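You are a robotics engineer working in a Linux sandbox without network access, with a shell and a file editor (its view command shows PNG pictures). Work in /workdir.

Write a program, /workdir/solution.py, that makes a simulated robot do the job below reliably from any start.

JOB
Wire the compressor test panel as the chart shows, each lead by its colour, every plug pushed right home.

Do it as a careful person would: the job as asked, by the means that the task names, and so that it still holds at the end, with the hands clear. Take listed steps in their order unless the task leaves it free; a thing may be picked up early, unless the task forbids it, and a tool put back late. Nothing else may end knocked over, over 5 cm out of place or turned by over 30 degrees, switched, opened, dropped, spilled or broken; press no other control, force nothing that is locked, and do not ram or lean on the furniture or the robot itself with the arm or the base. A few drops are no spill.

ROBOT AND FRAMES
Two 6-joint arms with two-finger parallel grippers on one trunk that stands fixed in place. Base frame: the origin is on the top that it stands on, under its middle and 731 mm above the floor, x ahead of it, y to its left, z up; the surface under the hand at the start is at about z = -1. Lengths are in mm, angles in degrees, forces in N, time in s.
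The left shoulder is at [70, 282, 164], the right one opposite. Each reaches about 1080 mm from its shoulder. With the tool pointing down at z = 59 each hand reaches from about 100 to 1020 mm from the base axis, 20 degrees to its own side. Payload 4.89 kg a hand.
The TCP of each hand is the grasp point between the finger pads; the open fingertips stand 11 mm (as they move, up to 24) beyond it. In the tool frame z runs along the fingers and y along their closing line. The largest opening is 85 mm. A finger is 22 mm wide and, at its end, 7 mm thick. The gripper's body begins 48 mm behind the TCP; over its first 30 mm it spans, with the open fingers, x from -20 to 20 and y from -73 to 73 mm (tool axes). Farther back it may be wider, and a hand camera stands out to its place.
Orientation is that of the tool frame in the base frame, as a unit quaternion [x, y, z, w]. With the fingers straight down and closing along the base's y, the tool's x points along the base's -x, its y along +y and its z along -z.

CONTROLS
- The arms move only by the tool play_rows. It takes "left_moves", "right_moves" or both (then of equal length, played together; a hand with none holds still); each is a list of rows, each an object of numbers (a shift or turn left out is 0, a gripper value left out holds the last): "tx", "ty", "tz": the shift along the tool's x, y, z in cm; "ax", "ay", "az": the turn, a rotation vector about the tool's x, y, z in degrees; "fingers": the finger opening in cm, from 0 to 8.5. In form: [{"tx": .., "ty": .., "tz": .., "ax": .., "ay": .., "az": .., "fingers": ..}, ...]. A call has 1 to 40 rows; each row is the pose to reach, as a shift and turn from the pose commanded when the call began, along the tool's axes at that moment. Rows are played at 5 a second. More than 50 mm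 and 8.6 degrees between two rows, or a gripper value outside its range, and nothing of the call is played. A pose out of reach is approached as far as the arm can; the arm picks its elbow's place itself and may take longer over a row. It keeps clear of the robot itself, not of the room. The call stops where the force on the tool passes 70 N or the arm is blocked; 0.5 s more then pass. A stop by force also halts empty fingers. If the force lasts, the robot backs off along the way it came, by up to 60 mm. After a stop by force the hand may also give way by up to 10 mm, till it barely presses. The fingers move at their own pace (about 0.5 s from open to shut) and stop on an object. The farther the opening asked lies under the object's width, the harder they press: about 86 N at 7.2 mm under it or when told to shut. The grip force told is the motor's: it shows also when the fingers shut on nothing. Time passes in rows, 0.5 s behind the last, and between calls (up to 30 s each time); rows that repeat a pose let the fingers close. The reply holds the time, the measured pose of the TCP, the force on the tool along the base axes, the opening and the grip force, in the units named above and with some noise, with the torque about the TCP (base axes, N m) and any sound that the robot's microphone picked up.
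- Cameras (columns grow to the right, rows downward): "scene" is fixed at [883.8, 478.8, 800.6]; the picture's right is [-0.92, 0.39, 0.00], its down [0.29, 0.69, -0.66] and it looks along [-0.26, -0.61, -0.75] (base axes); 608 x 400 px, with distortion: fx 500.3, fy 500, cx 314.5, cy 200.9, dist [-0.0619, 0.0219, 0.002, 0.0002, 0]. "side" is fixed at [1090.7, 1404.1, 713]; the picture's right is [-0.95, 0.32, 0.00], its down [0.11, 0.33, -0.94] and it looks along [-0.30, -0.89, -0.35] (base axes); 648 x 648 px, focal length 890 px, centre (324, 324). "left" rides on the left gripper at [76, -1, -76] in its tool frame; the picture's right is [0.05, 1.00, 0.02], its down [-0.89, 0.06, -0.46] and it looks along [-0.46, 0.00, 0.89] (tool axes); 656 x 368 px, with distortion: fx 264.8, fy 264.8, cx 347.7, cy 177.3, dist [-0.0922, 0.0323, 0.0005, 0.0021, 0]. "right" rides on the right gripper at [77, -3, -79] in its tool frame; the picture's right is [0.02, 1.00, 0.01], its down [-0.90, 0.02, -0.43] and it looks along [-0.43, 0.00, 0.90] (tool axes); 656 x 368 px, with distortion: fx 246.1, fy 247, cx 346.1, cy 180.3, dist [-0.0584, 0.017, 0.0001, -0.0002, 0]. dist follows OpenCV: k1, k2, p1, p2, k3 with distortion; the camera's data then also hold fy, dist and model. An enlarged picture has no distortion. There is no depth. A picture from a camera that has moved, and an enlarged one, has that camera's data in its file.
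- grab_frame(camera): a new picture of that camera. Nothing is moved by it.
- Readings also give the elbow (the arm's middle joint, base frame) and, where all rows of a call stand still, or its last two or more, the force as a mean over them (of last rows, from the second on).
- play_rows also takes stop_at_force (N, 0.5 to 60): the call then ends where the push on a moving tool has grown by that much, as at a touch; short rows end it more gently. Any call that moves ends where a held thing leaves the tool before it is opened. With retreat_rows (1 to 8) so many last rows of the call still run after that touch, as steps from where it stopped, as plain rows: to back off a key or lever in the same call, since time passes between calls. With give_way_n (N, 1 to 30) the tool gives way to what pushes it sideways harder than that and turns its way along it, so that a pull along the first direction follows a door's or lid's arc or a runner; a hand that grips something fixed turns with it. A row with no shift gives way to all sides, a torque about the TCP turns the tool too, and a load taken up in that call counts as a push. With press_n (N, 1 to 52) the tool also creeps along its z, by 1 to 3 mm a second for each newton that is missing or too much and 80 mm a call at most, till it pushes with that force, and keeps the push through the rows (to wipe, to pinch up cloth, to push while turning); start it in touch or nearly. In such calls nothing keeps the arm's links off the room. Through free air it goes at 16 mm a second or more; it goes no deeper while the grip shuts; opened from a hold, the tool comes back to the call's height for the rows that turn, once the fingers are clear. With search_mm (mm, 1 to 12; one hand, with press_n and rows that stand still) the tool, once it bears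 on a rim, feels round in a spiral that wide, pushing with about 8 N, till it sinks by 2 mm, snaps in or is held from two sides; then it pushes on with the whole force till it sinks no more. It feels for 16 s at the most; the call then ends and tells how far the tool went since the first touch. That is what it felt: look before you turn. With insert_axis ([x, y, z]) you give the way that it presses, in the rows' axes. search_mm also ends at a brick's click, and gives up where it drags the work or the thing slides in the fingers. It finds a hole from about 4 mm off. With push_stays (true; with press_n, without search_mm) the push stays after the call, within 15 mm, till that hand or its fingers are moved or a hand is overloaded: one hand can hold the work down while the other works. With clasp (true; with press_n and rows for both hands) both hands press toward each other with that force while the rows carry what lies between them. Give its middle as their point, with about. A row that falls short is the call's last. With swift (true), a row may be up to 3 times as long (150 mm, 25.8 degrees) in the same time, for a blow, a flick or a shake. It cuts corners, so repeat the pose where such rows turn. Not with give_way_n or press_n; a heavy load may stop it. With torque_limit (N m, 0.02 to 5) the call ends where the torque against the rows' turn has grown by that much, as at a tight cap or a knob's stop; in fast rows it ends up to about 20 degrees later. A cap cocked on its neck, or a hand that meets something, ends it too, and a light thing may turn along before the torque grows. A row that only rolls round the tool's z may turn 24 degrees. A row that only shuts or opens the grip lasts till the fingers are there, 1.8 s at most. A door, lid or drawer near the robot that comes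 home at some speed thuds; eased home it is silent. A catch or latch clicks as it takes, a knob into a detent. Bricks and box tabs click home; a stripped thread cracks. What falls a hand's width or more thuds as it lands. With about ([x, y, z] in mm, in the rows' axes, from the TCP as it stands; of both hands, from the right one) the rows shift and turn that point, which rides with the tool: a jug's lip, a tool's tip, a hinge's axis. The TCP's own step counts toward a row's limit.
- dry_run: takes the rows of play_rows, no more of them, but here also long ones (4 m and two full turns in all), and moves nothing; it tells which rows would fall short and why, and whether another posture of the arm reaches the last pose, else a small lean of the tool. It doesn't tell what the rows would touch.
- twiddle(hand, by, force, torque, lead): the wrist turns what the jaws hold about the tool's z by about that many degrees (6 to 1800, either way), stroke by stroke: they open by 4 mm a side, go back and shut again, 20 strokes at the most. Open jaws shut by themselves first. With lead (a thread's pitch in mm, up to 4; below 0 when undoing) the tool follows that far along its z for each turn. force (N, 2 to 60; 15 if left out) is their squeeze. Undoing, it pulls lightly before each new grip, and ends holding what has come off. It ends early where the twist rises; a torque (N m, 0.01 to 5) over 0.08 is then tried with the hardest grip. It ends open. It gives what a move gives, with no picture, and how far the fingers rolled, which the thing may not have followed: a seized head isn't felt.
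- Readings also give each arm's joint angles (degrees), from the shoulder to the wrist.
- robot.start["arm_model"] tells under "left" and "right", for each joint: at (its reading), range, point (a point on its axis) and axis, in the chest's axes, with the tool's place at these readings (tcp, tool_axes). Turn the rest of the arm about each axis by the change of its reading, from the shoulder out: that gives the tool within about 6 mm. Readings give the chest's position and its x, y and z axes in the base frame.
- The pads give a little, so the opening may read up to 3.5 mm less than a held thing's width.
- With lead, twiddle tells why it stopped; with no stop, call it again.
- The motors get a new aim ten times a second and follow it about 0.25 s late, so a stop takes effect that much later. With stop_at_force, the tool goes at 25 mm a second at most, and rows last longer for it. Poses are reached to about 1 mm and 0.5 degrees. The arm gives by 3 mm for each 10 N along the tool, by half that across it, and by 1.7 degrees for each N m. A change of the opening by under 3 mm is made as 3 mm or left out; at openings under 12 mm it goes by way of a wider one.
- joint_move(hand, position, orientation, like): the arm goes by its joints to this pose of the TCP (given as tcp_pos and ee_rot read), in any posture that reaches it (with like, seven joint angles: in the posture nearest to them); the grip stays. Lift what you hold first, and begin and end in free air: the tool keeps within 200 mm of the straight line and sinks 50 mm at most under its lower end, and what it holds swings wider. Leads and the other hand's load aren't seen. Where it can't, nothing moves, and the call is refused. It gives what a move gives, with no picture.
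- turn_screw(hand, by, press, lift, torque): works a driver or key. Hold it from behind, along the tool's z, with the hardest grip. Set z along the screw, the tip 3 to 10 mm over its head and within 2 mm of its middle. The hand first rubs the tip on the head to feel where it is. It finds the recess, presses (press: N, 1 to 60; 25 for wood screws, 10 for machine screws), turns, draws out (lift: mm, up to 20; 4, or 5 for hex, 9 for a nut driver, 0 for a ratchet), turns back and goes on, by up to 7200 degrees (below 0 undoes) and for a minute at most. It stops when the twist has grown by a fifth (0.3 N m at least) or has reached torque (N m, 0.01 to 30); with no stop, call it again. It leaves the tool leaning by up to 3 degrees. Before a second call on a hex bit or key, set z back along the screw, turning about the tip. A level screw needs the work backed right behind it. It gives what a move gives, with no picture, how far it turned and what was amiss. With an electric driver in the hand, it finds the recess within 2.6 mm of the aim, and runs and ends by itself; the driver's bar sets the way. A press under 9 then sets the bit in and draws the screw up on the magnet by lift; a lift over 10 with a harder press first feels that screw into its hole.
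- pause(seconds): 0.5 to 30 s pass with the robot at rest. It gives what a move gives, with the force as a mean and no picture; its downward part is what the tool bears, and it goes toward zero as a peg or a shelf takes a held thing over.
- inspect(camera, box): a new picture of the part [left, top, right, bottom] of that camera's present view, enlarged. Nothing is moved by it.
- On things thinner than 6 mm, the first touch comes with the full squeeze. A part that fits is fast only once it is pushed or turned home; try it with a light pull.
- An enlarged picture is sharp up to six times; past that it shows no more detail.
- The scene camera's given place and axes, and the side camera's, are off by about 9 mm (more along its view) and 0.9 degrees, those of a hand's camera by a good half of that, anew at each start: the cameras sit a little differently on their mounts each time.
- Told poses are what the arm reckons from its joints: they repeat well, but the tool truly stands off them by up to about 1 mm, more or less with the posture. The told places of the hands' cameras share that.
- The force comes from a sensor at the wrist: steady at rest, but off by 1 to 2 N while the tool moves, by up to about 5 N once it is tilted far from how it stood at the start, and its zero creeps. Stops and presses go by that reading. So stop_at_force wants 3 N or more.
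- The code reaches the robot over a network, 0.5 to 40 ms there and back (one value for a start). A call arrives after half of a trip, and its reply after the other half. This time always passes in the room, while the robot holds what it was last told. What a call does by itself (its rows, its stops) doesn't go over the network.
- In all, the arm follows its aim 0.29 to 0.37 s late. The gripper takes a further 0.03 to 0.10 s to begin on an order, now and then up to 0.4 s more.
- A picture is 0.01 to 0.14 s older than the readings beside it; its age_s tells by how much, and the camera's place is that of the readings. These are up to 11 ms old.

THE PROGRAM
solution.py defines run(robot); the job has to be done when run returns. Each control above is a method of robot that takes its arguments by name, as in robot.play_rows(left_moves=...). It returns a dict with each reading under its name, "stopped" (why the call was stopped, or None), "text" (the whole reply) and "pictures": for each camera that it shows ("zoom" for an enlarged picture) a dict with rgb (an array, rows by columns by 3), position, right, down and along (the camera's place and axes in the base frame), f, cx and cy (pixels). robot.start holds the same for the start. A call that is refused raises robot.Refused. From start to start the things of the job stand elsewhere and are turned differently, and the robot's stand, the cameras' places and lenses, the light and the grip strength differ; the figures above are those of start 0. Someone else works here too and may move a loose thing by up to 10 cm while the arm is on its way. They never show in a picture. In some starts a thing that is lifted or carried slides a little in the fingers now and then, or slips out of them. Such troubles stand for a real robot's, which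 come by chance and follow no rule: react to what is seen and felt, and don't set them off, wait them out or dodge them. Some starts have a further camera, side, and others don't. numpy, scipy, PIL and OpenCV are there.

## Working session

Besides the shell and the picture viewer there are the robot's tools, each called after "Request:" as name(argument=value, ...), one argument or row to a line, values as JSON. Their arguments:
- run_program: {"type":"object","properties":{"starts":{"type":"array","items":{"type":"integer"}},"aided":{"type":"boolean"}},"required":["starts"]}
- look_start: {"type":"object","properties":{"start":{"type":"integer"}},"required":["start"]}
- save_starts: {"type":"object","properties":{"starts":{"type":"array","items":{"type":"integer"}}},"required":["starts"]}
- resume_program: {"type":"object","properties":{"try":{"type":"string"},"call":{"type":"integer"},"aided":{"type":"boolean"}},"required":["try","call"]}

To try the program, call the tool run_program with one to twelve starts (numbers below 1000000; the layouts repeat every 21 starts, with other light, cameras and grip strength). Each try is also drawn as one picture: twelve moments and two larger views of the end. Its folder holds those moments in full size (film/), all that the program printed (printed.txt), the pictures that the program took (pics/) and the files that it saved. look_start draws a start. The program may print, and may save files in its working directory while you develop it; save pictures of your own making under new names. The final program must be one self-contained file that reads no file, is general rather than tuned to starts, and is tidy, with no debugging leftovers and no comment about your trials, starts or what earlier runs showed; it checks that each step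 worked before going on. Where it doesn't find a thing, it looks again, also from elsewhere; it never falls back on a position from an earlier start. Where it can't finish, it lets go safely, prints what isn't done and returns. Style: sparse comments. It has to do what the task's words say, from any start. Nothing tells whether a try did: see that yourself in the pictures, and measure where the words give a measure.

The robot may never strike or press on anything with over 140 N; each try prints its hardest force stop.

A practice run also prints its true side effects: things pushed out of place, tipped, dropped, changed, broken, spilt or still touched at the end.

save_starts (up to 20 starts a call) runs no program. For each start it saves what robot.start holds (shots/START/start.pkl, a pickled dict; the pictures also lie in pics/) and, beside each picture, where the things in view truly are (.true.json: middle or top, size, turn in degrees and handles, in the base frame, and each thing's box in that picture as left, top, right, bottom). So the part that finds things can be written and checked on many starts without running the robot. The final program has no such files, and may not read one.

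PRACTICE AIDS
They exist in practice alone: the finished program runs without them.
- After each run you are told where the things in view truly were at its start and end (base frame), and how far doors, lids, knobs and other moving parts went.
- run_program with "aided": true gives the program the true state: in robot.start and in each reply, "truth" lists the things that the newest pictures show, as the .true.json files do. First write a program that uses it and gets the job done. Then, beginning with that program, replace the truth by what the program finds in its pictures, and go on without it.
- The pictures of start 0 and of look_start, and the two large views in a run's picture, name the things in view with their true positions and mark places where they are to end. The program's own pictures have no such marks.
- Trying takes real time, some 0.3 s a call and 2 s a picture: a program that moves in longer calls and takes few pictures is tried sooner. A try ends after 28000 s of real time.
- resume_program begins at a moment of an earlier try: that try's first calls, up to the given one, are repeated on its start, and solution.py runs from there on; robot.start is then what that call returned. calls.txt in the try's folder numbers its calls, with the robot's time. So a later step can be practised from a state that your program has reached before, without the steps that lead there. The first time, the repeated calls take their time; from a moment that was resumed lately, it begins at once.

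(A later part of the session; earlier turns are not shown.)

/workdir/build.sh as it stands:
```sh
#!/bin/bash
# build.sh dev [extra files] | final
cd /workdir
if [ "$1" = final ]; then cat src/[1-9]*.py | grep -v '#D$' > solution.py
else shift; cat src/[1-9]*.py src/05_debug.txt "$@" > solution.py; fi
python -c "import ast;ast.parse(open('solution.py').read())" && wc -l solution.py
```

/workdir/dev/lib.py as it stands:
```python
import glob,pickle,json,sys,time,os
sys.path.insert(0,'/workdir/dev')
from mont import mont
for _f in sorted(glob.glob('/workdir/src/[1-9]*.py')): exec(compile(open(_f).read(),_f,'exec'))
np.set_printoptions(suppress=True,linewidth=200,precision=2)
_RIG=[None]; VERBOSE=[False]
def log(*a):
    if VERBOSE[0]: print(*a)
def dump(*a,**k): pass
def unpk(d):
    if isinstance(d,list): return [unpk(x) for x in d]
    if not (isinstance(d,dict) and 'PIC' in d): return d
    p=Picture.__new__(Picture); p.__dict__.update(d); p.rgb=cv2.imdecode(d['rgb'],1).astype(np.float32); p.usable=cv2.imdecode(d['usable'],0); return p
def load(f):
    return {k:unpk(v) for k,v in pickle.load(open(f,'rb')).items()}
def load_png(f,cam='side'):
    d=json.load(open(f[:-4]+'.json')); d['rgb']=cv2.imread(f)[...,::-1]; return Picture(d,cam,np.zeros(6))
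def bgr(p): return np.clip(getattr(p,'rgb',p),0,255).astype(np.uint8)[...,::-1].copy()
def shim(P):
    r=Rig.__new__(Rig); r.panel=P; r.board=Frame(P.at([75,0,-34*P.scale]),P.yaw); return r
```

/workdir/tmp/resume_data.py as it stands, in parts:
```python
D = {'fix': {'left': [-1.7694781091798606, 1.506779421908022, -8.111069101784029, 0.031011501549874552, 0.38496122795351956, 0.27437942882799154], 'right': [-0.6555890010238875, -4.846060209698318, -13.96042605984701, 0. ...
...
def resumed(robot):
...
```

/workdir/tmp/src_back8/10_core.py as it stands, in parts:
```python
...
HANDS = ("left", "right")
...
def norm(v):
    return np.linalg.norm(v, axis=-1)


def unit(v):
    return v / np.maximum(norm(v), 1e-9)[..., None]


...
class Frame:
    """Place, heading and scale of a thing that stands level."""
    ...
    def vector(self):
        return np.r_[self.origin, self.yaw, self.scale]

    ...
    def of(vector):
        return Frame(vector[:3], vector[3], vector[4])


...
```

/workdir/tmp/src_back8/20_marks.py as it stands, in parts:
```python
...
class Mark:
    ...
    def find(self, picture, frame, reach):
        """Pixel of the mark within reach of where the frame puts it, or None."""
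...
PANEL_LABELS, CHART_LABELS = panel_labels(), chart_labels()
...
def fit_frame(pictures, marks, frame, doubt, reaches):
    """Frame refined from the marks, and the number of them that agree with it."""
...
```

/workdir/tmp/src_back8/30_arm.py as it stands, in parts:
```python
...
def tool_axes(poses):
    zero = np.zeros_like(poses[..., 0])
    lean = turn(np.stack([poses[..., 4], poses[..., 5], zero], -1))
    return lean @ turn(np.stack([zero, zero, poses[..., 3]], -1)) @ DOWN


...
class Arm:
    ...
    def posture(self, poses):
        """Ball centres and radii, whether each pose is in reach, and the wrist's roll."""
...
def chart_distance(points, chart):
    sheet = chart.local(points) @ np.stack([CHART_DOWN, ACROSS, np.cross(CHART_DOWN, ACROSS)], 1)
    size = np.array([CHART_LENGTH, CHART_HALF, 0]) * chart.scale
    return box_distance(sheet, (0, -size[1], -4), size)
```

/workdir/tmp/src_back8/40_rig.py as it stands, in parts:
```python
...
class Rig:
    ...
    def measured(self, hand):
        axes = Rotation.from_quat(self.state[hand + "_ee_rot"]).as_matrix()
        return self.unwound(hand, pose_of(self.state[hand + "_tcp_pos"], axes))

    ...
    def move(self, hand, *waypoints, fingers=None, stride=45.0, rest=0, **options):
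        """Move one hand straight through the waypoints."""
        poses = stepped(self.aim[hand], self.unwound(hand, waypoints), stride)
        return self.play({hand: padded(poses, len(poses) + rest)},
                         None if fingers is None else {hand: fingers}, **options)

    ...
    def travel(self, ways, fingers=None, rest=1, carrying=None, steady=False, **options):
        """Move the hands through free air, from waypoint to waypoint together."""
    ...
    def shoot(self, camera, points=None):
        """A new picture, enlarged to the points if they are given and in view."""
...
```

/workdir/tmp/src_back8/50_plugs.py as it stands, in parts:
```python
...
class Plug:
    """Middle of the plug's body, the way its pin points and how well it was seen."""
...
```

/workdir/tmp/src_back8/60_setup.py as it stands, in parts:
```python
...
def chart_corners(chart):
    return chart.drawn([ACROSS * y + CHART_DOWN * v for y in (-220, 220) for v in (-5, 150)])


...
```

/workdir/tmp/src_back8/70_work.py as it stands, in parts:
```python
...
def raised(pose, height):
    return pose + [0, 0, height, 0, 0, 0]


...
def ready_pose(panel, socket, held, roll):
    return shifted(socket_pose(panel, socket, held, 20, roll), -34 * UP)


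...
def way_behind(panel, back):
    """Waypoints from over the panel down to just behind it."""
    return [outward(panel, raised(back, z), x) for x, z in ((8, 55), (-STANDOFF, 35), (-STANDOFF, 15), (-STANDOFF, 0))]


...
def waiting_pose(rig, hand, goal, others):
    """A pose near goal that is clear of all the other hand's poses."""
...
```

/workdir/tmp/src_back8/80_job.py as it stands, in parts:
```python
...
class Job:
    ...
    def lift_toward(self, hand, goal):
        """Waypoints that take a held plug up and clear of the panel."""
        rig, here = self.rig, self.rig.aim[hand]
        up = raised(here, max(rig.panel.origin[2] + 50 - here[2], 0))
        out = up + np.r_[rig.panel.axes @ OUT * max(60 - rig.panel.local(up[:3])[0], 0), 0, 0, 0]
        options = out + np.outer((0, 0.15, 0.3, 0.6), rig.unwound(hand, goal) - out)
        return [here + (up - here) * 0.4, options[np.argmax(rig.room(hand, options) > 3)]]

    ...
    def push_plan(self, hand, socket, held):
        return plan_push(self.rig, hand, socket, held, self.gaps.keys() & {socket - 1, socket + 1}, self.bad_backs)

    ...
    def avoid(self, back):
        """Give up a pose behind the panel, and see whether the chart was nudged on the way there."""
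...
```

View /workdir/runs/041_start118/film/05_186s.png

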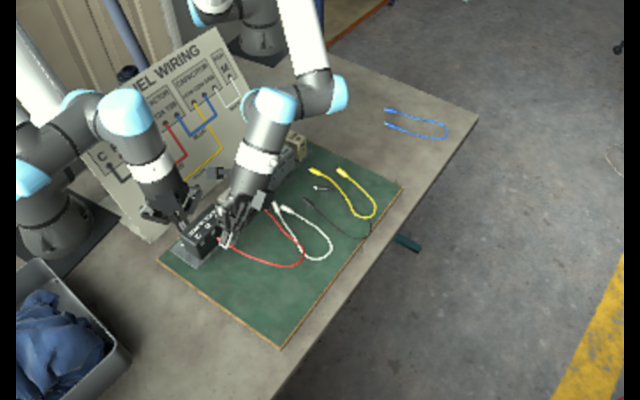

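```bash
cd /workdir && python - <<'EOF'
import cv2,numpy as np,json
ims=[cv2.imread(f'shots/{k}/pics/000_side.png') for k in (13,15,12,4)]
cv2.imwrite('tmp/m.png',np.vstack([np.hstack(ims[:2]),np.hstack(ims[2:])]))
for c in ('scene','side'):
    d=json.load(open(f'shots/13/pics/000_{c}.true.json'))
    for t in (d if isinstance(d,list) else d.get('things',d)):
        if 'lead' not in t['name']: print(json.dumps(t)[:300])
EOF
```

```text
{"name": "black bullet plug", "centre": [517.0, -97.0, 13.0], "size": [11.0, 11.0, 41.0], "yaw": 68.0, "tilt": 90, "foot_top_z": [7.0, 19.0], "box": [283, 265, 301, 273]}
{"name": "black bullet plug", "centre": [527.0, -44.0, 13.0], "size": [11.0, 11.0, 41.0], "yaw": 115.0, "tilt": 90, "foot_top_z": [7.0, 19.0], "box": [302, 278, 312, 292]}
{"name": "red bullet plug", "centre": [443.0, -342.0, 13.0], "size": [11.0, 11.0, 41.0], "yaw": 75.0, "tilt": 90, "foot_top_z": [7.0, 19.0], "box": [238, 201, 253, 208]}
{"name": "red bullet plug", "centre": [461.0, -323.0, 13.0], "size": [11.0, 11.0, 41.0], "yaw": 87.0, "tilt": 90, "foot_top_z": [7.0, 19.0], "box": [237, 207, 252, 216]}
{"name": "yellow bullet plug", "centre": [485.0, -6.0, 13.0], "size": [11.0, 11.0, 41.0], "yaw": 89.0, "tilt": 90, "foot_top_z": [7.0, 19.0], "box": [327, 278, 341, 290]}
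{"name": "yellow bullet plug", "centre": [543.0, 21.0, 13.0], "size": [11.0, 11.0, 41.0], "yaw": 70.0, "tilt": 90, "foot_top_z": [6.0, 19.0], "box": [315, 301, 334, 312]}
{"name": "blue bullet plug", "centre": [464.0, -250.0, 13.0], "size": [11.0, 11.0, 41.0], "yaw": 76.0, "tilt": 90, "foot_top_z": [7.0, 19.0], "box": [256, 221, 271, 229]}
{"name": "blue bullet plug", "centre": [472.0, -229.0, 13.0], "size": [11.0, 11.0, 41.0], "yaw": 87.0, "tilt": 90, "foot_top_z": [7.0, 19.0], "box": [259, 226, 274, 236]}
{"name": "white bullet plug", "centre": [459.0, -141.0, 13.0], "size": [11.0, 11.0, 41.0], "yaw": 50.0, "tilt": 90, "foot_top_z": [7.0, 19.0], "box": [288, 243, 306, 249]}
{"name": "white bullet plug", "centre": [484.0, -135.0, 13.0], "size": [11.0, 11.0, 41.0], "yaw": 83.0, "tilt": 90, "foot_top_z": [7.0, 19.0], "box": [283, 249, 299, 258]}
{"name": "compressor test panel", "centre": [385.0, -146.0, 40.0], "size": [407.0, 80.0, 66.0], "yaw": 83.0, "tilt": 0, "foot_top_z": [7.0, 74.0], "box": [255, 174, 393, 290]}
{"name": "black bullet plug", "centre": [517.0, -97.0, 13.0], "size": [11.0, 11.0, 41.0], "yaw": 68.0, "tilt": 90, "foot_top_z": [7.0, 19.0], "box": [288, 425, 310, 438]}
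{"name": "black bullet plug", "centre": [527.0, -44.0, 13.0], "size": [11.0, 11.0, 41.0], "yaw": 115.0, "tilt": 90, "foot_top_z": [7.0, 19.0], "box": [308, 416, 337, 424]}
{"name": "red bullet plug", "centre": [443.0, -342.0, 13.0], "size": [11.0, 11.0, 41.0], "yaw": 75.0, "tilt": 90, "foot_top_z": [7.0, 19.0], "box": [116, 490, 140, 507]}
{"name": "red bullet plug", "centre": [461.0, -323.0, 13.0], "size": [11.0, 11.0, 41.0], "yaw": 87.0, "tilt": 90, "foot_top_z": [7.0, 19.0], "box": [138, 487, 169, 502]}
{"name": "yellow bullet plug", "centre": [485.0, -6.0, 13.0], "size": [11.0, 11.0, 41.0], "yaw": 89.0, "tilt": 90, "foot_top_z": [7.0, 19.0], "box": [297, 402, 321, 412]}
{"name": "yellow bullet plug", "centre": [543.0, 21.0, 13.0], "size": [11.0, 11.0, 41.0], "yaw": 70.0, "tilt": 90, "foot_top_z": [6.0, 19.0], "box": [342, 402, 363, 413]}
{"name": "blue bullet plug", "centre": [464.0, -250.0, 13.0], "size": [11.0, 11.0, 41.0], "yaw": 76.0, "tilt": 90, "foot_top_z": [7.0, 19.0], "box": [185, 461, 209, 476]}
{"name": "blue bullet plug", "centre": [472.0, -229.0, 13.0], "size": [11.0, 11.0, 41.0], "yaw": 87.0, "tilt": 90, "foot_top_z": [7.0, 19.0], "box": [199, 456, 227, 470]}
{"name": "white bullet plug", "centre": [459.0, -141.0, 13.0], "size": [11.0, 11.0, 41.0], "yaw": 50.0, "tilt": 90, "foot_top_z": [7.0, 19.0], "box": [237, 429, 251, 443]}
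{"name": "white bullet plug", "centre": [484.0, -135.0, 13.0], "size": [11.0, 11.0, 41.0], "yaw": 83.0, "tilt": 90, "foot_top_z": [7.0, 19.0], "box": [250, 431, 276, 443]}
{"name": "compressor test panel", "centre": [385.0, -146.0, 40.0], "size": [407.0, 80.0, 66.0], "yaw": 83.0, "tilt": 0, "foot_top_z": [7.0, 74.0], "box": [47, 355, 306, 497]}
```

View /workdir/tmp/m.png

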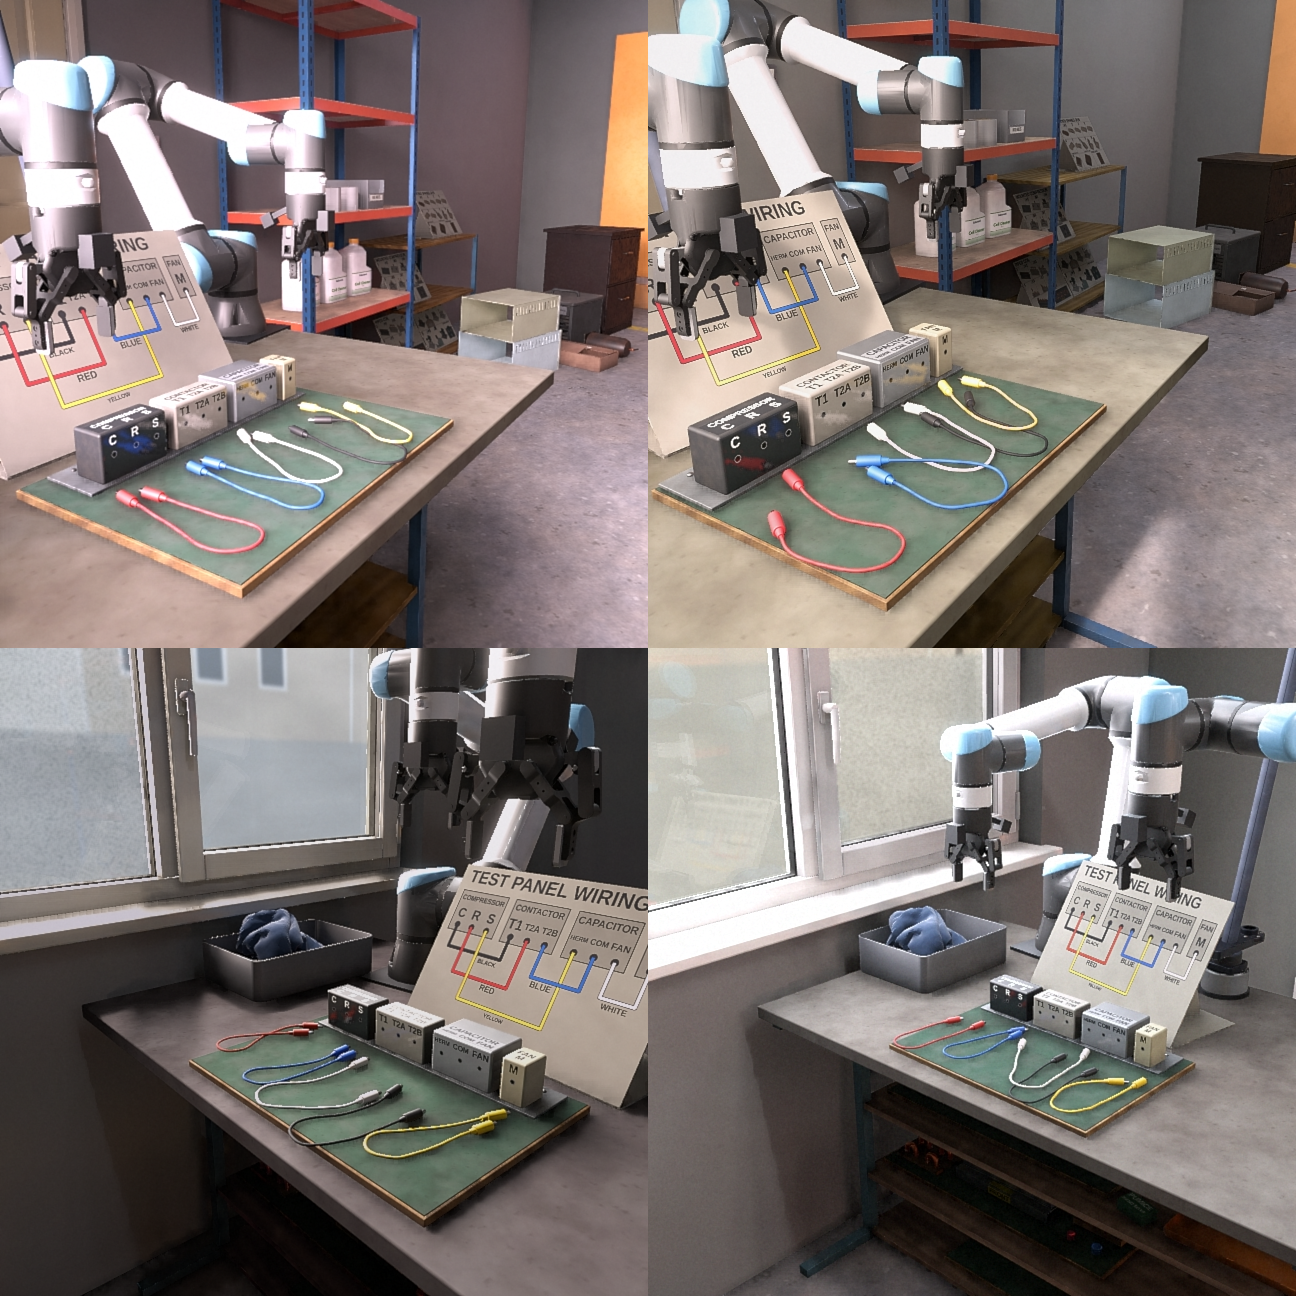

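```bash
cd /workdir && cat dev/mk_resume.py dev/main_go_on.py; sed -n 76,88p runs/041_start118/calls.txt; grep -n -A3 -B3 "^176.0" runs/041_start118/log.txt | cut -c1-330; diff <(sed -n '/def back_panel/,/def avoid/p' runs/041_start118/solution.py) <(sed -n '/def back_panel/,/def avoid/p' src/80_job.py)
```

```text
# mk_resume.py run dumpname -> tmp/resume_data.py
from lib import *
run,name=sys.argv[1:3]
d=pickle.load(open(glob.glob(f'/workdir/runs/{run}/{name}*.pkl')[0],'rb'))
fix={}
for f in sorted(glob.glob(f'/workdir/runs/{run}/d00[12]*.pkl')):
    e=pickle.load(open(f,'rb'))
    for v in e.get('views',[]): fix[v['camera']]=v['fix'].tolist()
    if 'survey' in f: first=e['panel'].tolist()
s=pickle.load(open('/workdir/shots/7/start.pkl','rb'))
tolist=lambda x: {k:tolist(v) for k,v in x.items()} if isinstance(x,dict) else np.asarray(x).tolist() if not isinstance(x,(str,set)) else x
D=dict(fix=fix,first=first,arm_model=tolist(s['arm_model']),**{k:tolist(v) for k,v in d.items() if k not in('views',)})
open('/workdir/tmp/resume_data.py','w').write('\nD = %r\n'%D+'''
class _R:
    def __init__(s, robot):
        s.r = robot
        s.start = dict(robot.start, arm_model=D['arm_model'], pictures={c: robot.grab_frame(camera=c)['pictures'][c] for c in ('scene', 'left', 'right')})
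    def __getattr__(s, k): return getattr(s.r, k)
def resumed(robot):
    rig = Rig(_R(robot))
    for c, f in D['fix'].items(): rig.fix[c][:] = f
    rig.panel, rig.chart, P = Frame.of(D['panel']), Frame.of(D['chart']), Frame.of(D['first'])
    rig.board = Frame(P.at([BOARD_MIDDLE, 0, PANEL_FOOT * P.scale]), P.yaw)
    rig.aim = {h: np.array(D['aim'][h]) for h in HANDS}
    job = Job.__new__(Job); job.rig, job.scale, job.home, job.half_in, job.misses = rig, P.scale, set(), {}, Counter()
    job.wiring = ['black', 'red', 'yellow', 'black', 'red', 'blue', 'yellow', 'blue', 'white', 'white']
    return rig, job
''')
print({k:v for k,v in D.items() if k!='arm_model'})

def run(robot):
    rig, old = resumed(robot)
    rig.aim = {h: rig.measured(h) for h in HANDS}
    job = Job(rig, old.wiring)
    job.home = set(D['home']); job.gaps = dict.fromkeys(job.home, 0); job.lanes = [0, 460]
    try:
        job.work()
    except Failed as e:
        print('Stopped', e)
    let_go(rig); withdraw(rig)
    print(sorted(job.home))
76 162.6 s play_rows
77 162.7 s inspect
78 163.9 s play_rows
79 163.9 s inspect
80 165.8 s play_rows
81 168.7 s play_rows
82 169.9 s play_rows
83 176.0 s play_rows
84 176.1 s inspect
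85 181.5 s play_rows
86 184.2 s play_rows
87 184.2 s inspect
88 184.3 s inspect
24-163.9 517   close [('red', 0.92, 0), ('red', 0.92, 0), ('red', 0.43, 9), ('red', 0.93, 0), ('red', 0.91, 0), ('red', 0.47, 6)]
25-163.9 517   grasp 300 red left 1 None -100.0 [110 -96 -32] 0 plug 6.62 [16  0  0] 19.13
26-169.9 526   shut 10.06 [-0.8  0.4  0.3]
27:176.0 546   :: the right upper arm leant on something, up to 16 N
28:176.0 547   chart 13 [ 4.19 -0.68 -0.    0.66 -0.  ]
29-184.2 569   back [ 0.58 -0.2  -0.61] [-0.06 -0.31  0.1 ] [-36   0  -7]
30-184.2 570   held 0.82 [-0.58  0.   -0.52] -0.62 [ -6 -39   4]
31-187.2 583   push 0 [2.5 0.  0. ] 4.91 [ 4.45 -0.08 -0.35] [ 6.76 -1.84  0.4 ] [-4.71  0.66  1.7 ] 49.7
```

```bash
cd /workdir && cd dev && python - <<'EOF'
import glob,pickle
for f in sorted(glob.glob('/workdir/runs/041_start118/d*_hover.pkl')):
    d=pickle.load(open(f,'rb'))
    if abs(d['time']-163.9)<.3: print(f)
EOF
python mk_resume.py 041_start118 d007 | cut -c1-600; cat > main_lean.py <<'EOF'

def run(robot):
    rig, old = resumed(robot)
    rig.aim = {h: rig.measured(h) for h in HANDS}
    job = Job(rig, old.wiring)
    def tell(name):
        p = rig.measured('right'); b, rad, _, _ = rig.arms['right'].posture(p[None]); g = chart_distance(b[0], rig.chart) - rad
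        print(name, p.round(), rig.state['right_joint angles'], np.array(rig.state['right_elbow']).round(), b[0, 17].round(), b[0, 18].round(), g.argmin(), g.min().round(1), [l for l in rig.state['text'].splitlines() if 'leant' in l or 'row' in l])
    tell('start')
    here = rig.measured('left'); P = D['plug']
    centre, way = np.array([np.array(P['centre']) - here[:3], P['way']]) @ tool_axes(here) * [1, 0, 1]
    held = Plug('red', centre, unit(way))
    _, roll, back = job.push_plan('left', 1, held)
    ready = ready_pose(rig.panel, 1, held, roll)
    way = job.lift_toward('left', ready) + [ready]
    over, *down = way_behind(rig.panel, back)
    wait = waiting_pose(rig, 'right', raised(over, 55), way)
    first = rig.aim['right']
    print(roll, back, wait, over)
    rig.travel({'left': way[:2], 'right': [wait] * 2}, {'right': 0}, carrying='left'); tell('wait')
    for p in np.linspace(wait, over, 5)[1:]:
        rig.move('right', p); tell('slow')
    rig.move('right', wait); tell('wait')
    rig.travel({'left': way[2:], 'right': [over]}, carrying='left', rest=0); tell('fast')
    for p in down:
        rig.move('right', p); tell('down')
    job.avoid(back)
EOF
cd .. && ./build.sh dev tmp/resume_data.py dev/main_lean.py
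```

```text
/workdir/runs/041_start118/d008_hover.pkl
{'fix': {'left': [-1.1174379845185805, 1.3889180821975466, 4.191706211762562, 0.2035701479298319, 0.04069917169163536, 0.38029653790938817], 'right': [5.860187898934554, 4.535128974126279, 0.5697448018646292, 0.08340391260001795, 0.140320306080759, -0.184318950613799]}, 'first': [421.0729836820272, -149.74688590056988, 45.60902765244441, -6.558998546198413, 1.1136713573715005], 'home': {4}, 'mids': [[504.5655617167529, -58.476953024524924, 10.792056929707485], [481.66760653113136, -257.16183832865994, 10.792056929707485], [533.7604545784203, 194.8462757382472, 10.792056929707485], [481.6676065
2170 solution.py
```

```bash
cd /workdir/dev && python mk_resume.py 041_start118 d008 | cut -c500-1300; cd .. && ./build.sh dev tmp/resume_data.py dev/main_lean.py
```

```text
9754014, -0.2825802979230368, 0.01278628586097919], 'score': 0.8351265527029362}, 'panel': [421.0220486612732, -149.80112577705557, 45.840279397396486, -6.583566897114599, 1.1130238219011013], 'chart': [140.77903458773596, -119.1201417726051, 260.9249075375421, -7.951604203082766, 0.9961854396281886], 'aim': {'left': [573.8797421162213, -252.08835586691046, 118.3185710639445, 6.4156453986955455, 0.0, 0.0], 'right': [260.0, -240.0, 270.8402793973965, 0.0, 0.0, 0.0]}, 'time': 163.9, 'measured': {'left': [574.9, -252.8, 117.7, 6.652147214984161, 0.24216977817837185, -0.21556779496938402], 'right': [260.0, -240.1, 270.5, 0.11459152082898783, 0.2290679156460371, 0.11482043595664293]}}
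2170 solution.py
```

Request:
resume_program(
  try="041_start118",
  call=82,
)

```text
start 118: the program ran to its end; ended at 206 s after 14 calls; force stops 0; side effects: panel red lead a is still touched; picture: runs/044_start118/film.png
truly, at the start (base frame, mm): black test lead middle [610.0, -91.0, 10.0]; black bullet plug middle [517.0, -97.0, 13.0], turned 68.0 degrees; black bullet plug middle [525.0, -45.0, 13.0], turned 112.0 degrees; red test lead middle [546.0, -347.0, 10.0]; red bullet plug middle [443.0, -342.0, 13.0], turned 75.0 degrees; red bullet plug middle [461.0, -323.0, 13.0], turned 87.0 degrees; yellow test lead middle [598.0, -30.0, 12.0]; yellow bullet plug middle [485.0, -6.0, 13.0], turned 87.0 degrees; yellow bullet plug middle [543.0, 21.0, 13.0], turned 71.0 degrees; blue test lead middle [563.0, -247.0, 10.0]; blue bullet plug middle [464.0, -250.0, 13.0], turned 77.0 degrees; blue bullet plug middle [472.0, -229.0, 13.0], turned 87.0 degrees; white test lead middle [557.0, -174.0, 10.0]; white bullet plug middle [459.0, -141.0, 13.0], turned 51.0 degrees; white bullet plug middle [484.0, -135.0, 13.0], turned 83.0 degrees; wiring chart middle [194.0, -126.0, 128.0], turned 82.0 degrees
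truly, at the end (base frame, mm): black test lead middle [611.0, -91.0, 10.0]; black bullet plug middle [517.0, -97.0, 13.0], turned 68.0 degrees; black bullet plug middle [525.0, -45.0, 13.0], turned 111.0 degrees; red test lead middle [526.0, -228.0, 38.0]; red bullet plug middle [440.0, -266.0, 72.0], turned 83.0 degrees; red bullet plug middle [430.0, -175.0, 46.0], turned 83.0 degrees; yellow test lead middle [598.0, -31.0, 12.0]; yellow bullet plug middle [485.0, -7.0, 13.0], turned 87.0 degrees; yellow bullet plug middle [543.0, 22.0, 13.0], turned 71.0 degrees; blue test lead middle [658.0, 283.0, -1.0]; blue bullet plug middle [577.0, 245.0, 1.0], turned 87.0 degrees; blue bullet plug middle [552.0, 299.0, 3.0], turned 90.0 degrees; white test lead middle [557.0, -175.0, 10.0]; white bullet plug middle [459.0, -141.0, 13.0], turned 52.0 degrees; white bullet plug middle [483.0, -134.0, 13.0], turned 84.0 degrees; compressor test panel middle [385.0, -146.0, 40.0], turned 83.0 degrees
start [ 260. -240.  270.    0.    0.    0.] [11.9, -37.5, 0.0, 125.8, 88.2, 89.8, 11.8] [-195. -466.  501.] [-222. -338.  501.] [-195. -467.  501.] 1 42.0 []
-40 [ 339.14 -297.51   72.61   53.42   -0.92   -7.95] [ 320.   -240.    190.84   53.42   -0.92   -7.95] [ 347.09 -298.43  127.61   53.42   -0.92   -7.95]
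wait [ 320. -241.  191.   53.   -1.   -8.] [11.9, -30.4, 0.0, 137.2, 114.4, 92.9, -41.5] [-152. -457.  531.] [-179. -329.  531.] [-152. -458.  531.] 50 40.2 []
slow [ 327. -256.  176.   53.   -1.   -8.] [8.3, -30.2, 0.0, 139.5, 117.0, 92.4, -45.1] [-153. -444.  531.] [-171. -315.  531.] [-152. -444.  531.] 50 35.1 []
slow [ 334. -270.  160.   53.   -1.   -8.] [4.9, -29.6, 0.0, 141.8, 120.1, 91.9, -48.4] [-150. -431.  534.] [-161. -301.  533.] [-150. -431.  533.] 50 29.9 []
slow [ 341. -285.  144.   53.   -1.   -8.] [1.5, -28.6, 0.0, 143.8, 123.3, 91.4, -51.8] [-144. -418.  537.] [-147. -287.  537.] [-144. -418.  537.] 50 24.4 []
slow [ 348. -300.  128.   53.   -1.   -8.] [-2.0, -27.1, 0.0, 145.8, 126.8, 90.9, -55.2] [-133. -406.  543.] [-128. -275.  543.] [-133. -406.  543.] 50 18.5 ['the right upper arm leant on something, up to 4 N']
wait [ 319. -239.  191.   53.   -1.   -8.] [11.9, -30.5, 0.0, 137.2, 114.3, 92.5, -41.9] [-153. -458.  530.] [-179. -330.  530.] [-152. -458.  530.] 50 40.4 []
fast [ 348. -298.  128.   54.   -1.   -8.] [-2.0, -27.0, 0.0, 145.8, 126.7, 90.4, -55.7] [-132. -406.  543.] [-128. -276.  543.] [-132. -406.  543.] 50 18.4 []
down [ 334. -296.  108.   54.   -1.   -8.] [-1.7, -27.2, 0.0, 149.3, 130.1, 90.5, -55.4] [-134. -407.  542.] [-130. -276.  542.] [-134. -407.  542.] 50 19.0 []
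down [ 334. -297.   88.   54.   -1.   -8.] [-1.8, -24.1, 0.0, 151.5, 135.3, 90.5, -55.4] [-113. -408.  552.] [-109. -277.  552.] [-113. -408.  552.] 50 16.3 []
down [ 335. -297.   73.   54.   -1.   -8.] [-1.8, -21.2, 0.0, 153.0, 139.7, 90.5, -55.4] [ -93. -408.  560.] [ -89. -277.  560.] [ -93. -408.  560.] 50 14.0 []
```

```bash
cd /workdir && cat runs/044_start118/log.txt | cut -c1-200; ls runs/044_start118/pics; grep -h "leant\|chart" runs/018_*/printed.txt runs/019_*/printed.txt runs/020_*/printed.txt | head -40; cat dev/main_touch2.py
```

```text
200.1 458   :: the right upper arm leant on something, up to 4 N
205.9 480   chart 7 [-8.25 27.92  0.01 -0.04  0.  ]
099_scene.json
099_scene.png
100_left.json
100_left.png
101_right.json
101_right.png
113_zoom.json
113_zoom.png


def run(robot):
    rig = Rig(robot)
    get_bearings(rig)
    withdraw(rig)
    rest = dict(rig.aim)
    out = []
    def marks():
        res = {}
        for cam in rig.fixed_cameras:
            p = rig.shoot(cam, chart_corners(rig.chart))
            for i, m in enumerate(CHART_LABELS):
                q = m.find(p, rig.chart, 22)
                if q is not None: res[cam, i] = q * norm(rig.chart.origin - p.told_eye) / p.focal[0]
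        return res
    def moved(a, b):
        d = sorted(norm(a[k] - b[k]) for k in a if k in b)
        return (d[int(len(d) * 0.6)] if d else -1), len(d)
    P = rig.panel
    rig.travel({'right': [np.array([300, -290, 480, 0, 0, 0])], 'left': [np.r_[P.at([60, -60, 60]), 0, 0, 0]]}, dict.fromkeys(HANDS, 0))
    base = marks()
    for x in (60, 150):
        for y in range(-110, -221, -6):
            rig.move('left', np.r_[P.at([x, y, 12]), 0, 0, 0], rest=1)
            d, n = moved(base, marks())
            out.append(dict(hand='left', hd=x, joints=rig.state['left_joint angles'], d=d, n=n, gap=y, chart=rig.chart.vector(), base=rig.arms['left'].base, pose=rig.measured('left'), elbow=rig.state['left_elbow']))
            if d > 1.2 or 'leant' in rig.state['text']: break
        log('left', x, y, d, rig.state['left_joint angles'], rig.state['left_elbow'])
        dump('lean', views=[rig.shoot(c) for c in rig.fixed_cameras])
        rig.move('left', np.r_[P.at([60, -60, 40]), 0, 0, 0]); base = marks()
    pickle.dump(out, open('touch.pkl', 'wb'))
    withdraw(rig)
```

```bash
cd /workdir && python - <<'EOF'
import cv2,numpy as np
a=cv2.imread('runs/044_start118/pics/113_zoom.png'); print(a.shape)
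cv2.imwrite('tmp/m.png',cv2.resize(a,None,fx=2,fy=2,interpolation=cv2.INTER_CUBIC))
EOF
cat src/20_marks.py | sed -n 95,189p; cat dev/t_touch.py; ls runs | grep -E "^01[89]|^020"
```

```text
(397, 608, 3)
    return [Mark(lettering(text) * (1 if y < -80 else -1), (x, y, PANEL_TOP), OUT, w, h)
            for text, y, x, w, h in (*names, *terminals)]


def chart_labels():
    title = zip(("TEST", "PANEL", "WIRING"), (-150.6, -45.5, 80.1), itertools.repeat(21.1),
                (84.6, 108.4, 121.8), itertools.repeat(23.3))
    names = zip(BLOCKS, BLOCK_Y * CHART_PITCH, itertools.repeat(62.2),
                (93.5, 93, 92.5, 28.5), (9.5, 10.9, 11.8, 9.9))
    terminals = zip(TERMINALS, SOCKET_Y * CHART_PITCH, itertools.repeat(91.7),
                    (19.9, 19.5, 17.4, 25.6, 30, 28.9, 29, 29.3, 28.7, 21.4),
                    (18.2, 18.5, 18, 18.3, 11.3, 11, 7.2, 9.3, 10.2, 18.4))
    return [Mark(-lettering(text), ACROSS * y + CHART_DOWN * v, CHART_DOWN, w, h, 0.8)
            for text, y, v, w, h in (*title, *names, *terminals)]


PANEL_LABELS, CHART_LABELS = panel_labels(), chart_labels()
SOCKETS = [Mark(socket_ring(), (0, y, 0), -UP, 9.1, 9.1, 0.16) for y in SOCKET_Y]


def find_board(pictures):
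    """Rough frame of the panel, from the green board in front of it."""
    step, cells = 6.0, 200
    total, weight = np.zeros((2, cells, cells), np.float32)
    middle = np.array([500.0, 0.0, 8.0])
    for picture in pictures:
        rgb, seen = picture.sample(grid(middle, ACROSS * step, OUT * step, cells, cells))
        log = np.log(rgb + 12)
        green = log[..., 1] - 0.65 * log[..., 0] - 0.35 * log[..., 2]
        if seen.any():
            total += np.clip(green - np.median(green[seen]), 0, 0.2) * seen * 5
            weight += seen
    green = total / np.maximum(weight, 1)
    best = (0.0, None)
    for yaw in range(-60, 76, 3):
        spin = cv2.getRotationMatrix2D(((cells - 1) / 2,) * 2, -yaw, 1)
        level = cv2.warpAffine(green, spin, (cells, cells))
        inner, outer = (cv2.boxFilter(level, -1, size, normalize=False) for size in ((77, 39), (93, 55)))
        _, score, _, (u, v) = cv2.minMaxLoc((2 * inner - outer) / (77 * 39))
        if score > best[0]:
            offset = (np.array([v, u]) - (cells - 1) / 2) * step
            best = (score, Frame(Frame(middle, yaw).at([offset[0] - 125, offset[1], 40]), yaw, 1.17))
    return best[1] if best[0] > 0.2 else None


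def sweep(picture, marks, guesses, step, reach):
    """The guess under which the marks match best, shifted to that match."""
    down = marks[0].down
    flat = np.array([[ACROSS @ m.centre, down @ m.centre] for m in marks])
    half = np.array([m.size / 2 for m in marks])
    low, high = (flat - half).min(0), (flat + half).max(0)
    centre = marks[0].centre + ((low + high) / 2 - flat[0]) @ np.array([ACROSS, down])
    shape = ((high - low) / step).astype(int) + 4
    template = detail(sum(m.paint(centre, step, shape) for m in marks), 1.0)
    slack = (np.array(reach) / step).astype(int)
    grey = picture.rgb.mean(2)
    best = (-1.0, None)
    for frame in guesses:
        axes = np.array([ACROSS, down]) @ frame.axes.T * step * frame.scale
        patch, seen = picture.sample(grid(frame.drawn(centre), *axes, *(shape + 2 * slack)), grey)
        match = cv2.matchTemplate(detail(patch, 1.0) * seen, template, cv2.TM_CCORR)
        _, score, _, where = cv2.minMaxLoc(match / np.sum(template ** 2))
        if score > best[0]:
            best = (score, Frame(frame.origin + (where - slack) @ axes, frame.yaw, frame.scale))
    return best


def sightings(picture, marks, frame, reach):
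    found = [(m.centre, m.find(picture, frame, reach)) for m in marks]
    found = [pair for pair in found if pair[1] is not None]
    return (picture, np.reshape([p for p, _ in found], (-1, 3)),
            np.reshape([q for _, q in found], (-1, 2)))


def misses(sighting, frame, fix=None):
    """How far, in mm, the marks were seen from where the frame puts them."""
    picture, marks, pixels = sighting
    points = frame.drawn(marks)
    size = norm(points - picture.told_eye)[:, None] / picture.focal[0]
    return ((picture.project(points, fix) - pixels) * size).ravel()


def fit_frame(pictures, marks, frame, doubt, reaches):
    """Frame refined from the marks, and the number of them that agree with it."""
    prior, agreeing = frame.vector(), 0
    for reach in reaches:
        seen = [sightings(picture, marks, frame, reach) for picture in pictures]

        def residuals(v):
            return np.concatenate([misses(s, Frame.of(v)) / 0.4 for s in seen] + [(v - prior) / doubt])

        fit = least_squares(residuals, frame.vector(), loss="soft_l1", x_scale=[1, 1, 1, 0.5, 0.01])
        frame = Frame.of(fit.x)
        agreeing = int(np.sum(norm(fit.fun[:-5].reshape(-1, 2)) < 4))
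    return frame, agreeing
from fake import *
def uvw(hand,base,j,pts):
    hd=-SIDE[hand]*j[0]; ahead=rot('z',hd)@OUT; inward=-SIDE[hand]*np.cross(UP,ahead)
    u=np.cos(np.radians(j[1]))*UP+np.sin(np.radians(j[1]))*ahead; w=np.cos(np.radians(j[1]))*ahead-np.sin(np.radians(j[1]))*UP
    return (pts-base-138*inward)@np.stack([u,inward,w],1)
if __name__=='__main__':
  for f in sorted(glob.glob('/workdir/runs/%s*/touch.pkl'%sys.argv[1])):
    D=pickle.load(open(f,'rb'))
    for key in dict.fromkeys((d['hand'],d['hd']) for d in D):
        ds=[d for d in D if (d['hand'],d['hd'])==key]
        d=next((x for x in ds if x['d']>0.2),ds[-1])
        ch=Frame.of(d['chart']); yv=np.array(list(itertools.product(np.arange(-210,211,2),np.arange(0,300,3))))
        pts=ch.drawn(yv[:,:1]*ACROSS+yv[:,1:]*CHART_DOWN); q=uvw(d['hand'],d['base'],d['joints'],pts)
        ra=np.where(q[:,0]>0,np.hypot(q[:,1],q[:,2]),999); i=ra.argmin()
        rs=np.where((q[:,1]<70)&(q[:,1]>-200),np.hypot(q[:,0],q[:,2]),999); k=rs.argmin()
        print(f.split('/')[-2],key,'HIT ' if d['d']>0.08 else 'free','gap %.0f'%d['gap'],np.array(d['joints'][:2]),'| tube r %.0f'%ra[i],q[i].round(),yv[i],'| housing r %.0f'%rs[k],q[k].round(),yv[k],'| corner',q[0 if key[0]=='right' else -100].round())
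018_start12
018_start15
018_start4
019_start12
019_start17
020_start12
```

View /workdir/tmp/m.png

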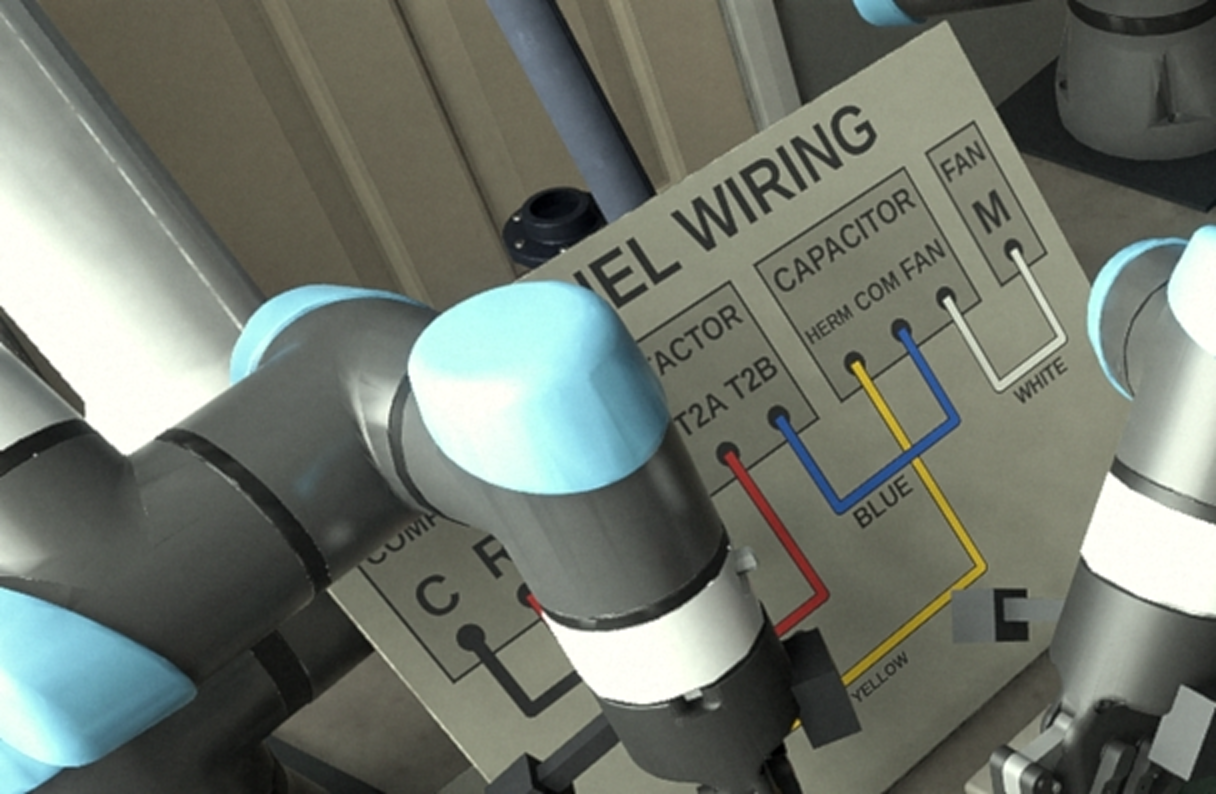

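```bash
cd /workdir && cat > dev/main_lean.py <<'EOF'

def run(robot):
    rig, old = resumed(robot)
    rig.aim = {h: rig.measured(h) for h in HANDS}
    p = rig.shoot('scene', chart_corners(rig.chart))
    seen, n = fit_frame([p], CHART_LABELS, Frame.of(rig.chart.vector() + [-8, 28, 0, 0, 0]), [30, 30, 30, 3, 0.03], (22, 8)); print(n, seen.vector() - rig.chart.vector())
    def marks():
        res = {}
        p = rig.shoot('scene', chart_corners(rig.chart))
        for i, m in enumerate(CHART_LABELS):
            q = m.find(p, seen, 15)
            if q is not None: res[i] = q * norm(rig.chart.origin - p.told_eye) / p.focal[0]
        return res
    base = marks()
    def tell(name):
        p = rig.measured('right'); b, rad, _, _ = rig.arms['right'].posture(p[None]); g = chart_distance(b[0], rig.chart) - rad
        m = marks(); d = sorted(norm(m[k] - base[k]) for k in m if k in base)
        print(name, p[:3].round(), rig.state['right_joint angles'][:4], g.argmin(), g.min().round(1), 'moved', len(d), np.round(d[len(d) // 2], 2) if d else None, [l for l in rig.state['text'].splitlines() if 'leant' in l or 'row' in l])
    wait = np.array([320, -240, 190.84, 53.42, -0.92, -7.95]); over = np.array([347.09, -298.43, 127.61, 53.42, -0.92, -7.95])
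    rig.move('right', wait, fingers=0); tell('wait')
    for k in (0.3, 0.5, 0.6, 0.7, 0.8, 0.9, 1.0, 1.05, 1.1, 1.2):
        rig.move('right', wait + k * (over - wait), stride=3); tell(k)
    rig.move('right', wait); tell('wait')
    for k in (0.9, 1.0, 1.1, 1.2):
        rig.move('right', wait + k * (over - wait), stride=10); tell(k)
EOF
./build.sh dev tmp/resume_data.py dev/main_lean.py
```

```text
2168 solution.py
```

Request:
resume_program(
  try="041_start118",
  call=82,
)

```text
start 118: the program ran to its end; ended at 195 s after 37 calls; force stops 0; side effects: panel red lead a is still touched; panel chart is still touched; picture: runs/045_start118/film.png
truly, at the start (base frame, mm): black test lead middle [610.0, -91.0, 10.0]; black bullet plug middle [517.0, -97.0, 13.0], turned 68.0 degrees; black bullet plug middle [525.0, -45.0, 13.0], turned 112.0 degrees; red test lead middle [546.0, -347.0, 10.0]; red bullet plug middle [443.0, -342.0, 13.0], turned 75.0 degrees; red bullet plug middle [461.0, -323.0, 13.0], turned 87.0 degrees; yellow test lead middle [598.0, -30.0, 12.0]; yellow bullet plug middle [485.0, -6.0, 13.0], turned 87.0 degrees; yellow bullet plug middle [543.0, 21.0, 13.0], turned 71.0 degrees; blue test lead middle [563.0, -247.0, 10.0]; blue bullet plug middle [464.0, -250.0, 13.0], turned 77.0 degrees; blue bullet plug middle [472.0, -229.0, 13.0], turned 87.0 degrees; white test lead middle [557.0, -174.0, 10.0]; white bullet plug middle [459.0, -141.0, 13.0], turned 51.0 degrees; white bullet plug middle [484.0, -135.0, 13.0], turned 83.0 degrees; wiring chart middle [194.0, -126.0, 128.0], turned 82.0 degrees
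truly, at the end (base frame, mm): black test lead middle [611.0, -91.0, 10.0]; black bullet plug middle [517.0, -97.0, 13.0], turned 68.0 degrees; black bullet plug middle [525.0, -45.0, 13.0], turned 112.0 degrees; red test lead middle [558.0, -189.0, 19.0]; red bullet plug middle [520.0, -259.0, 14.0], turned 106.0 degrees; red bullet plug middle [430.0, -175.0, 46.0], turned 83.0 degrees; yellow test lead middle [598.0, -31.0, 12.0]; yellow bullet plug middle [485.0, -7.0, 13.0], turned 87.0 degrees; yellow bullet plug middle [543.0, 22.0, 13.0], turned 71.0 degrees; blue test lead middle [658.0, 283.0, -1.0]; blue bullet plug middle [577.0, 245.0, 1.0], turned 87.0 degrees; blue bullet plug middle [552.0, 299.0, 3.0], turned 90.0 degrees; white test lead middle [557.0, -175.0, 10.0]; white bullet plug middle [459.0, -141.0, 13.0], turned 52.0 degrees; white bullet plug middle [483.0, -135.0, 13.0], turned 84.0 degrees; wiring job board middle [498.0, -159.0, 1.0], turned 83.0 degrees
14 [-3.03 20.59  8.3   0.29  0.  ]
wait [ 321. -241.  191.] [11.6, -30.4, 0.0, 137.1] 50 39.8 moved 12 0.03 []
0.3 [ 329. -258.  173.] [7.4, -30.1, 0.0, 139.9] 50 33.8 moved 10 0.02 []
0.5 [ 334. -270.  160.] [4.7, -29.6, 0.0, 141.7] 50 29.6 moved 13 0.04 []
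0.6 [ 337. -276.  154.] [3.4, -29.1, 0.0, 142.6] 50 27.4 moved 12 0.02 []
0.7 [ 339. -282.  148.] [1.9, -28.9, 0.0, 143.4] 50 25.2 moved 12 0.02 []
0.8 [ 342. -286.  140.] [0.9, -28.1, 0.0, 144.3] 50 23.1 moved 12 0.02 []
0.9 [ 345. -292.  133.] [-0.4, -27.4, 0.0, 145.1] 50 20.8 moved 12 0.52 ['the right upper arm leant on something, up to 4 N']
1.0 [ 348. -298.  127.] [-1.9, -26.7, 0.0, 145.8] 50 18.4 moved 12 2.29 ['the right upper arm leant on something, up to 5 N']
1.05 [ 349. -302.  124.] [-2.6, -26.5, 0.0, 146.2] 50 17.3 moved 12 3.13 []
1.1 [ 350. -304.  121.] [-3.2, -26.1, 0.0, 146.6] 50 16.2 moved 12 3.82 ['the right upper arm leant on something, up to 9 N']
1.2 [ 353. -310.  115.] [-4.4, -25.3, 0.0, 147.2] 51 13.8 moved 11 4.61 ['the right upper arm leant on something, up to 8 N']
wait [ 320. -240.  191.] [11.9, -30.4, 0.0, 137.3] 50 40.4 moved 11 4.59 []
0.9 [ 344. -292.  134.] [-0.5, -27.6, 0.0, 145.0] 50 21.0 moved 12 5.29 []
1.0 [ 348. -298.  128.] [-1.8, -26.8, 0.0, 145.8] 50 18.6 moved 12 5.3 []
1.1 [ 350. -304.  121.] [-3.0, -26.0, 0.0, 146.5] 50 16.4 moved 12 5.31 []
1.2 [ 353. -310.  115.] [-4.4, -25.4, 0.0, 147.3] 51 13.7 moved 10 4.7 []
```

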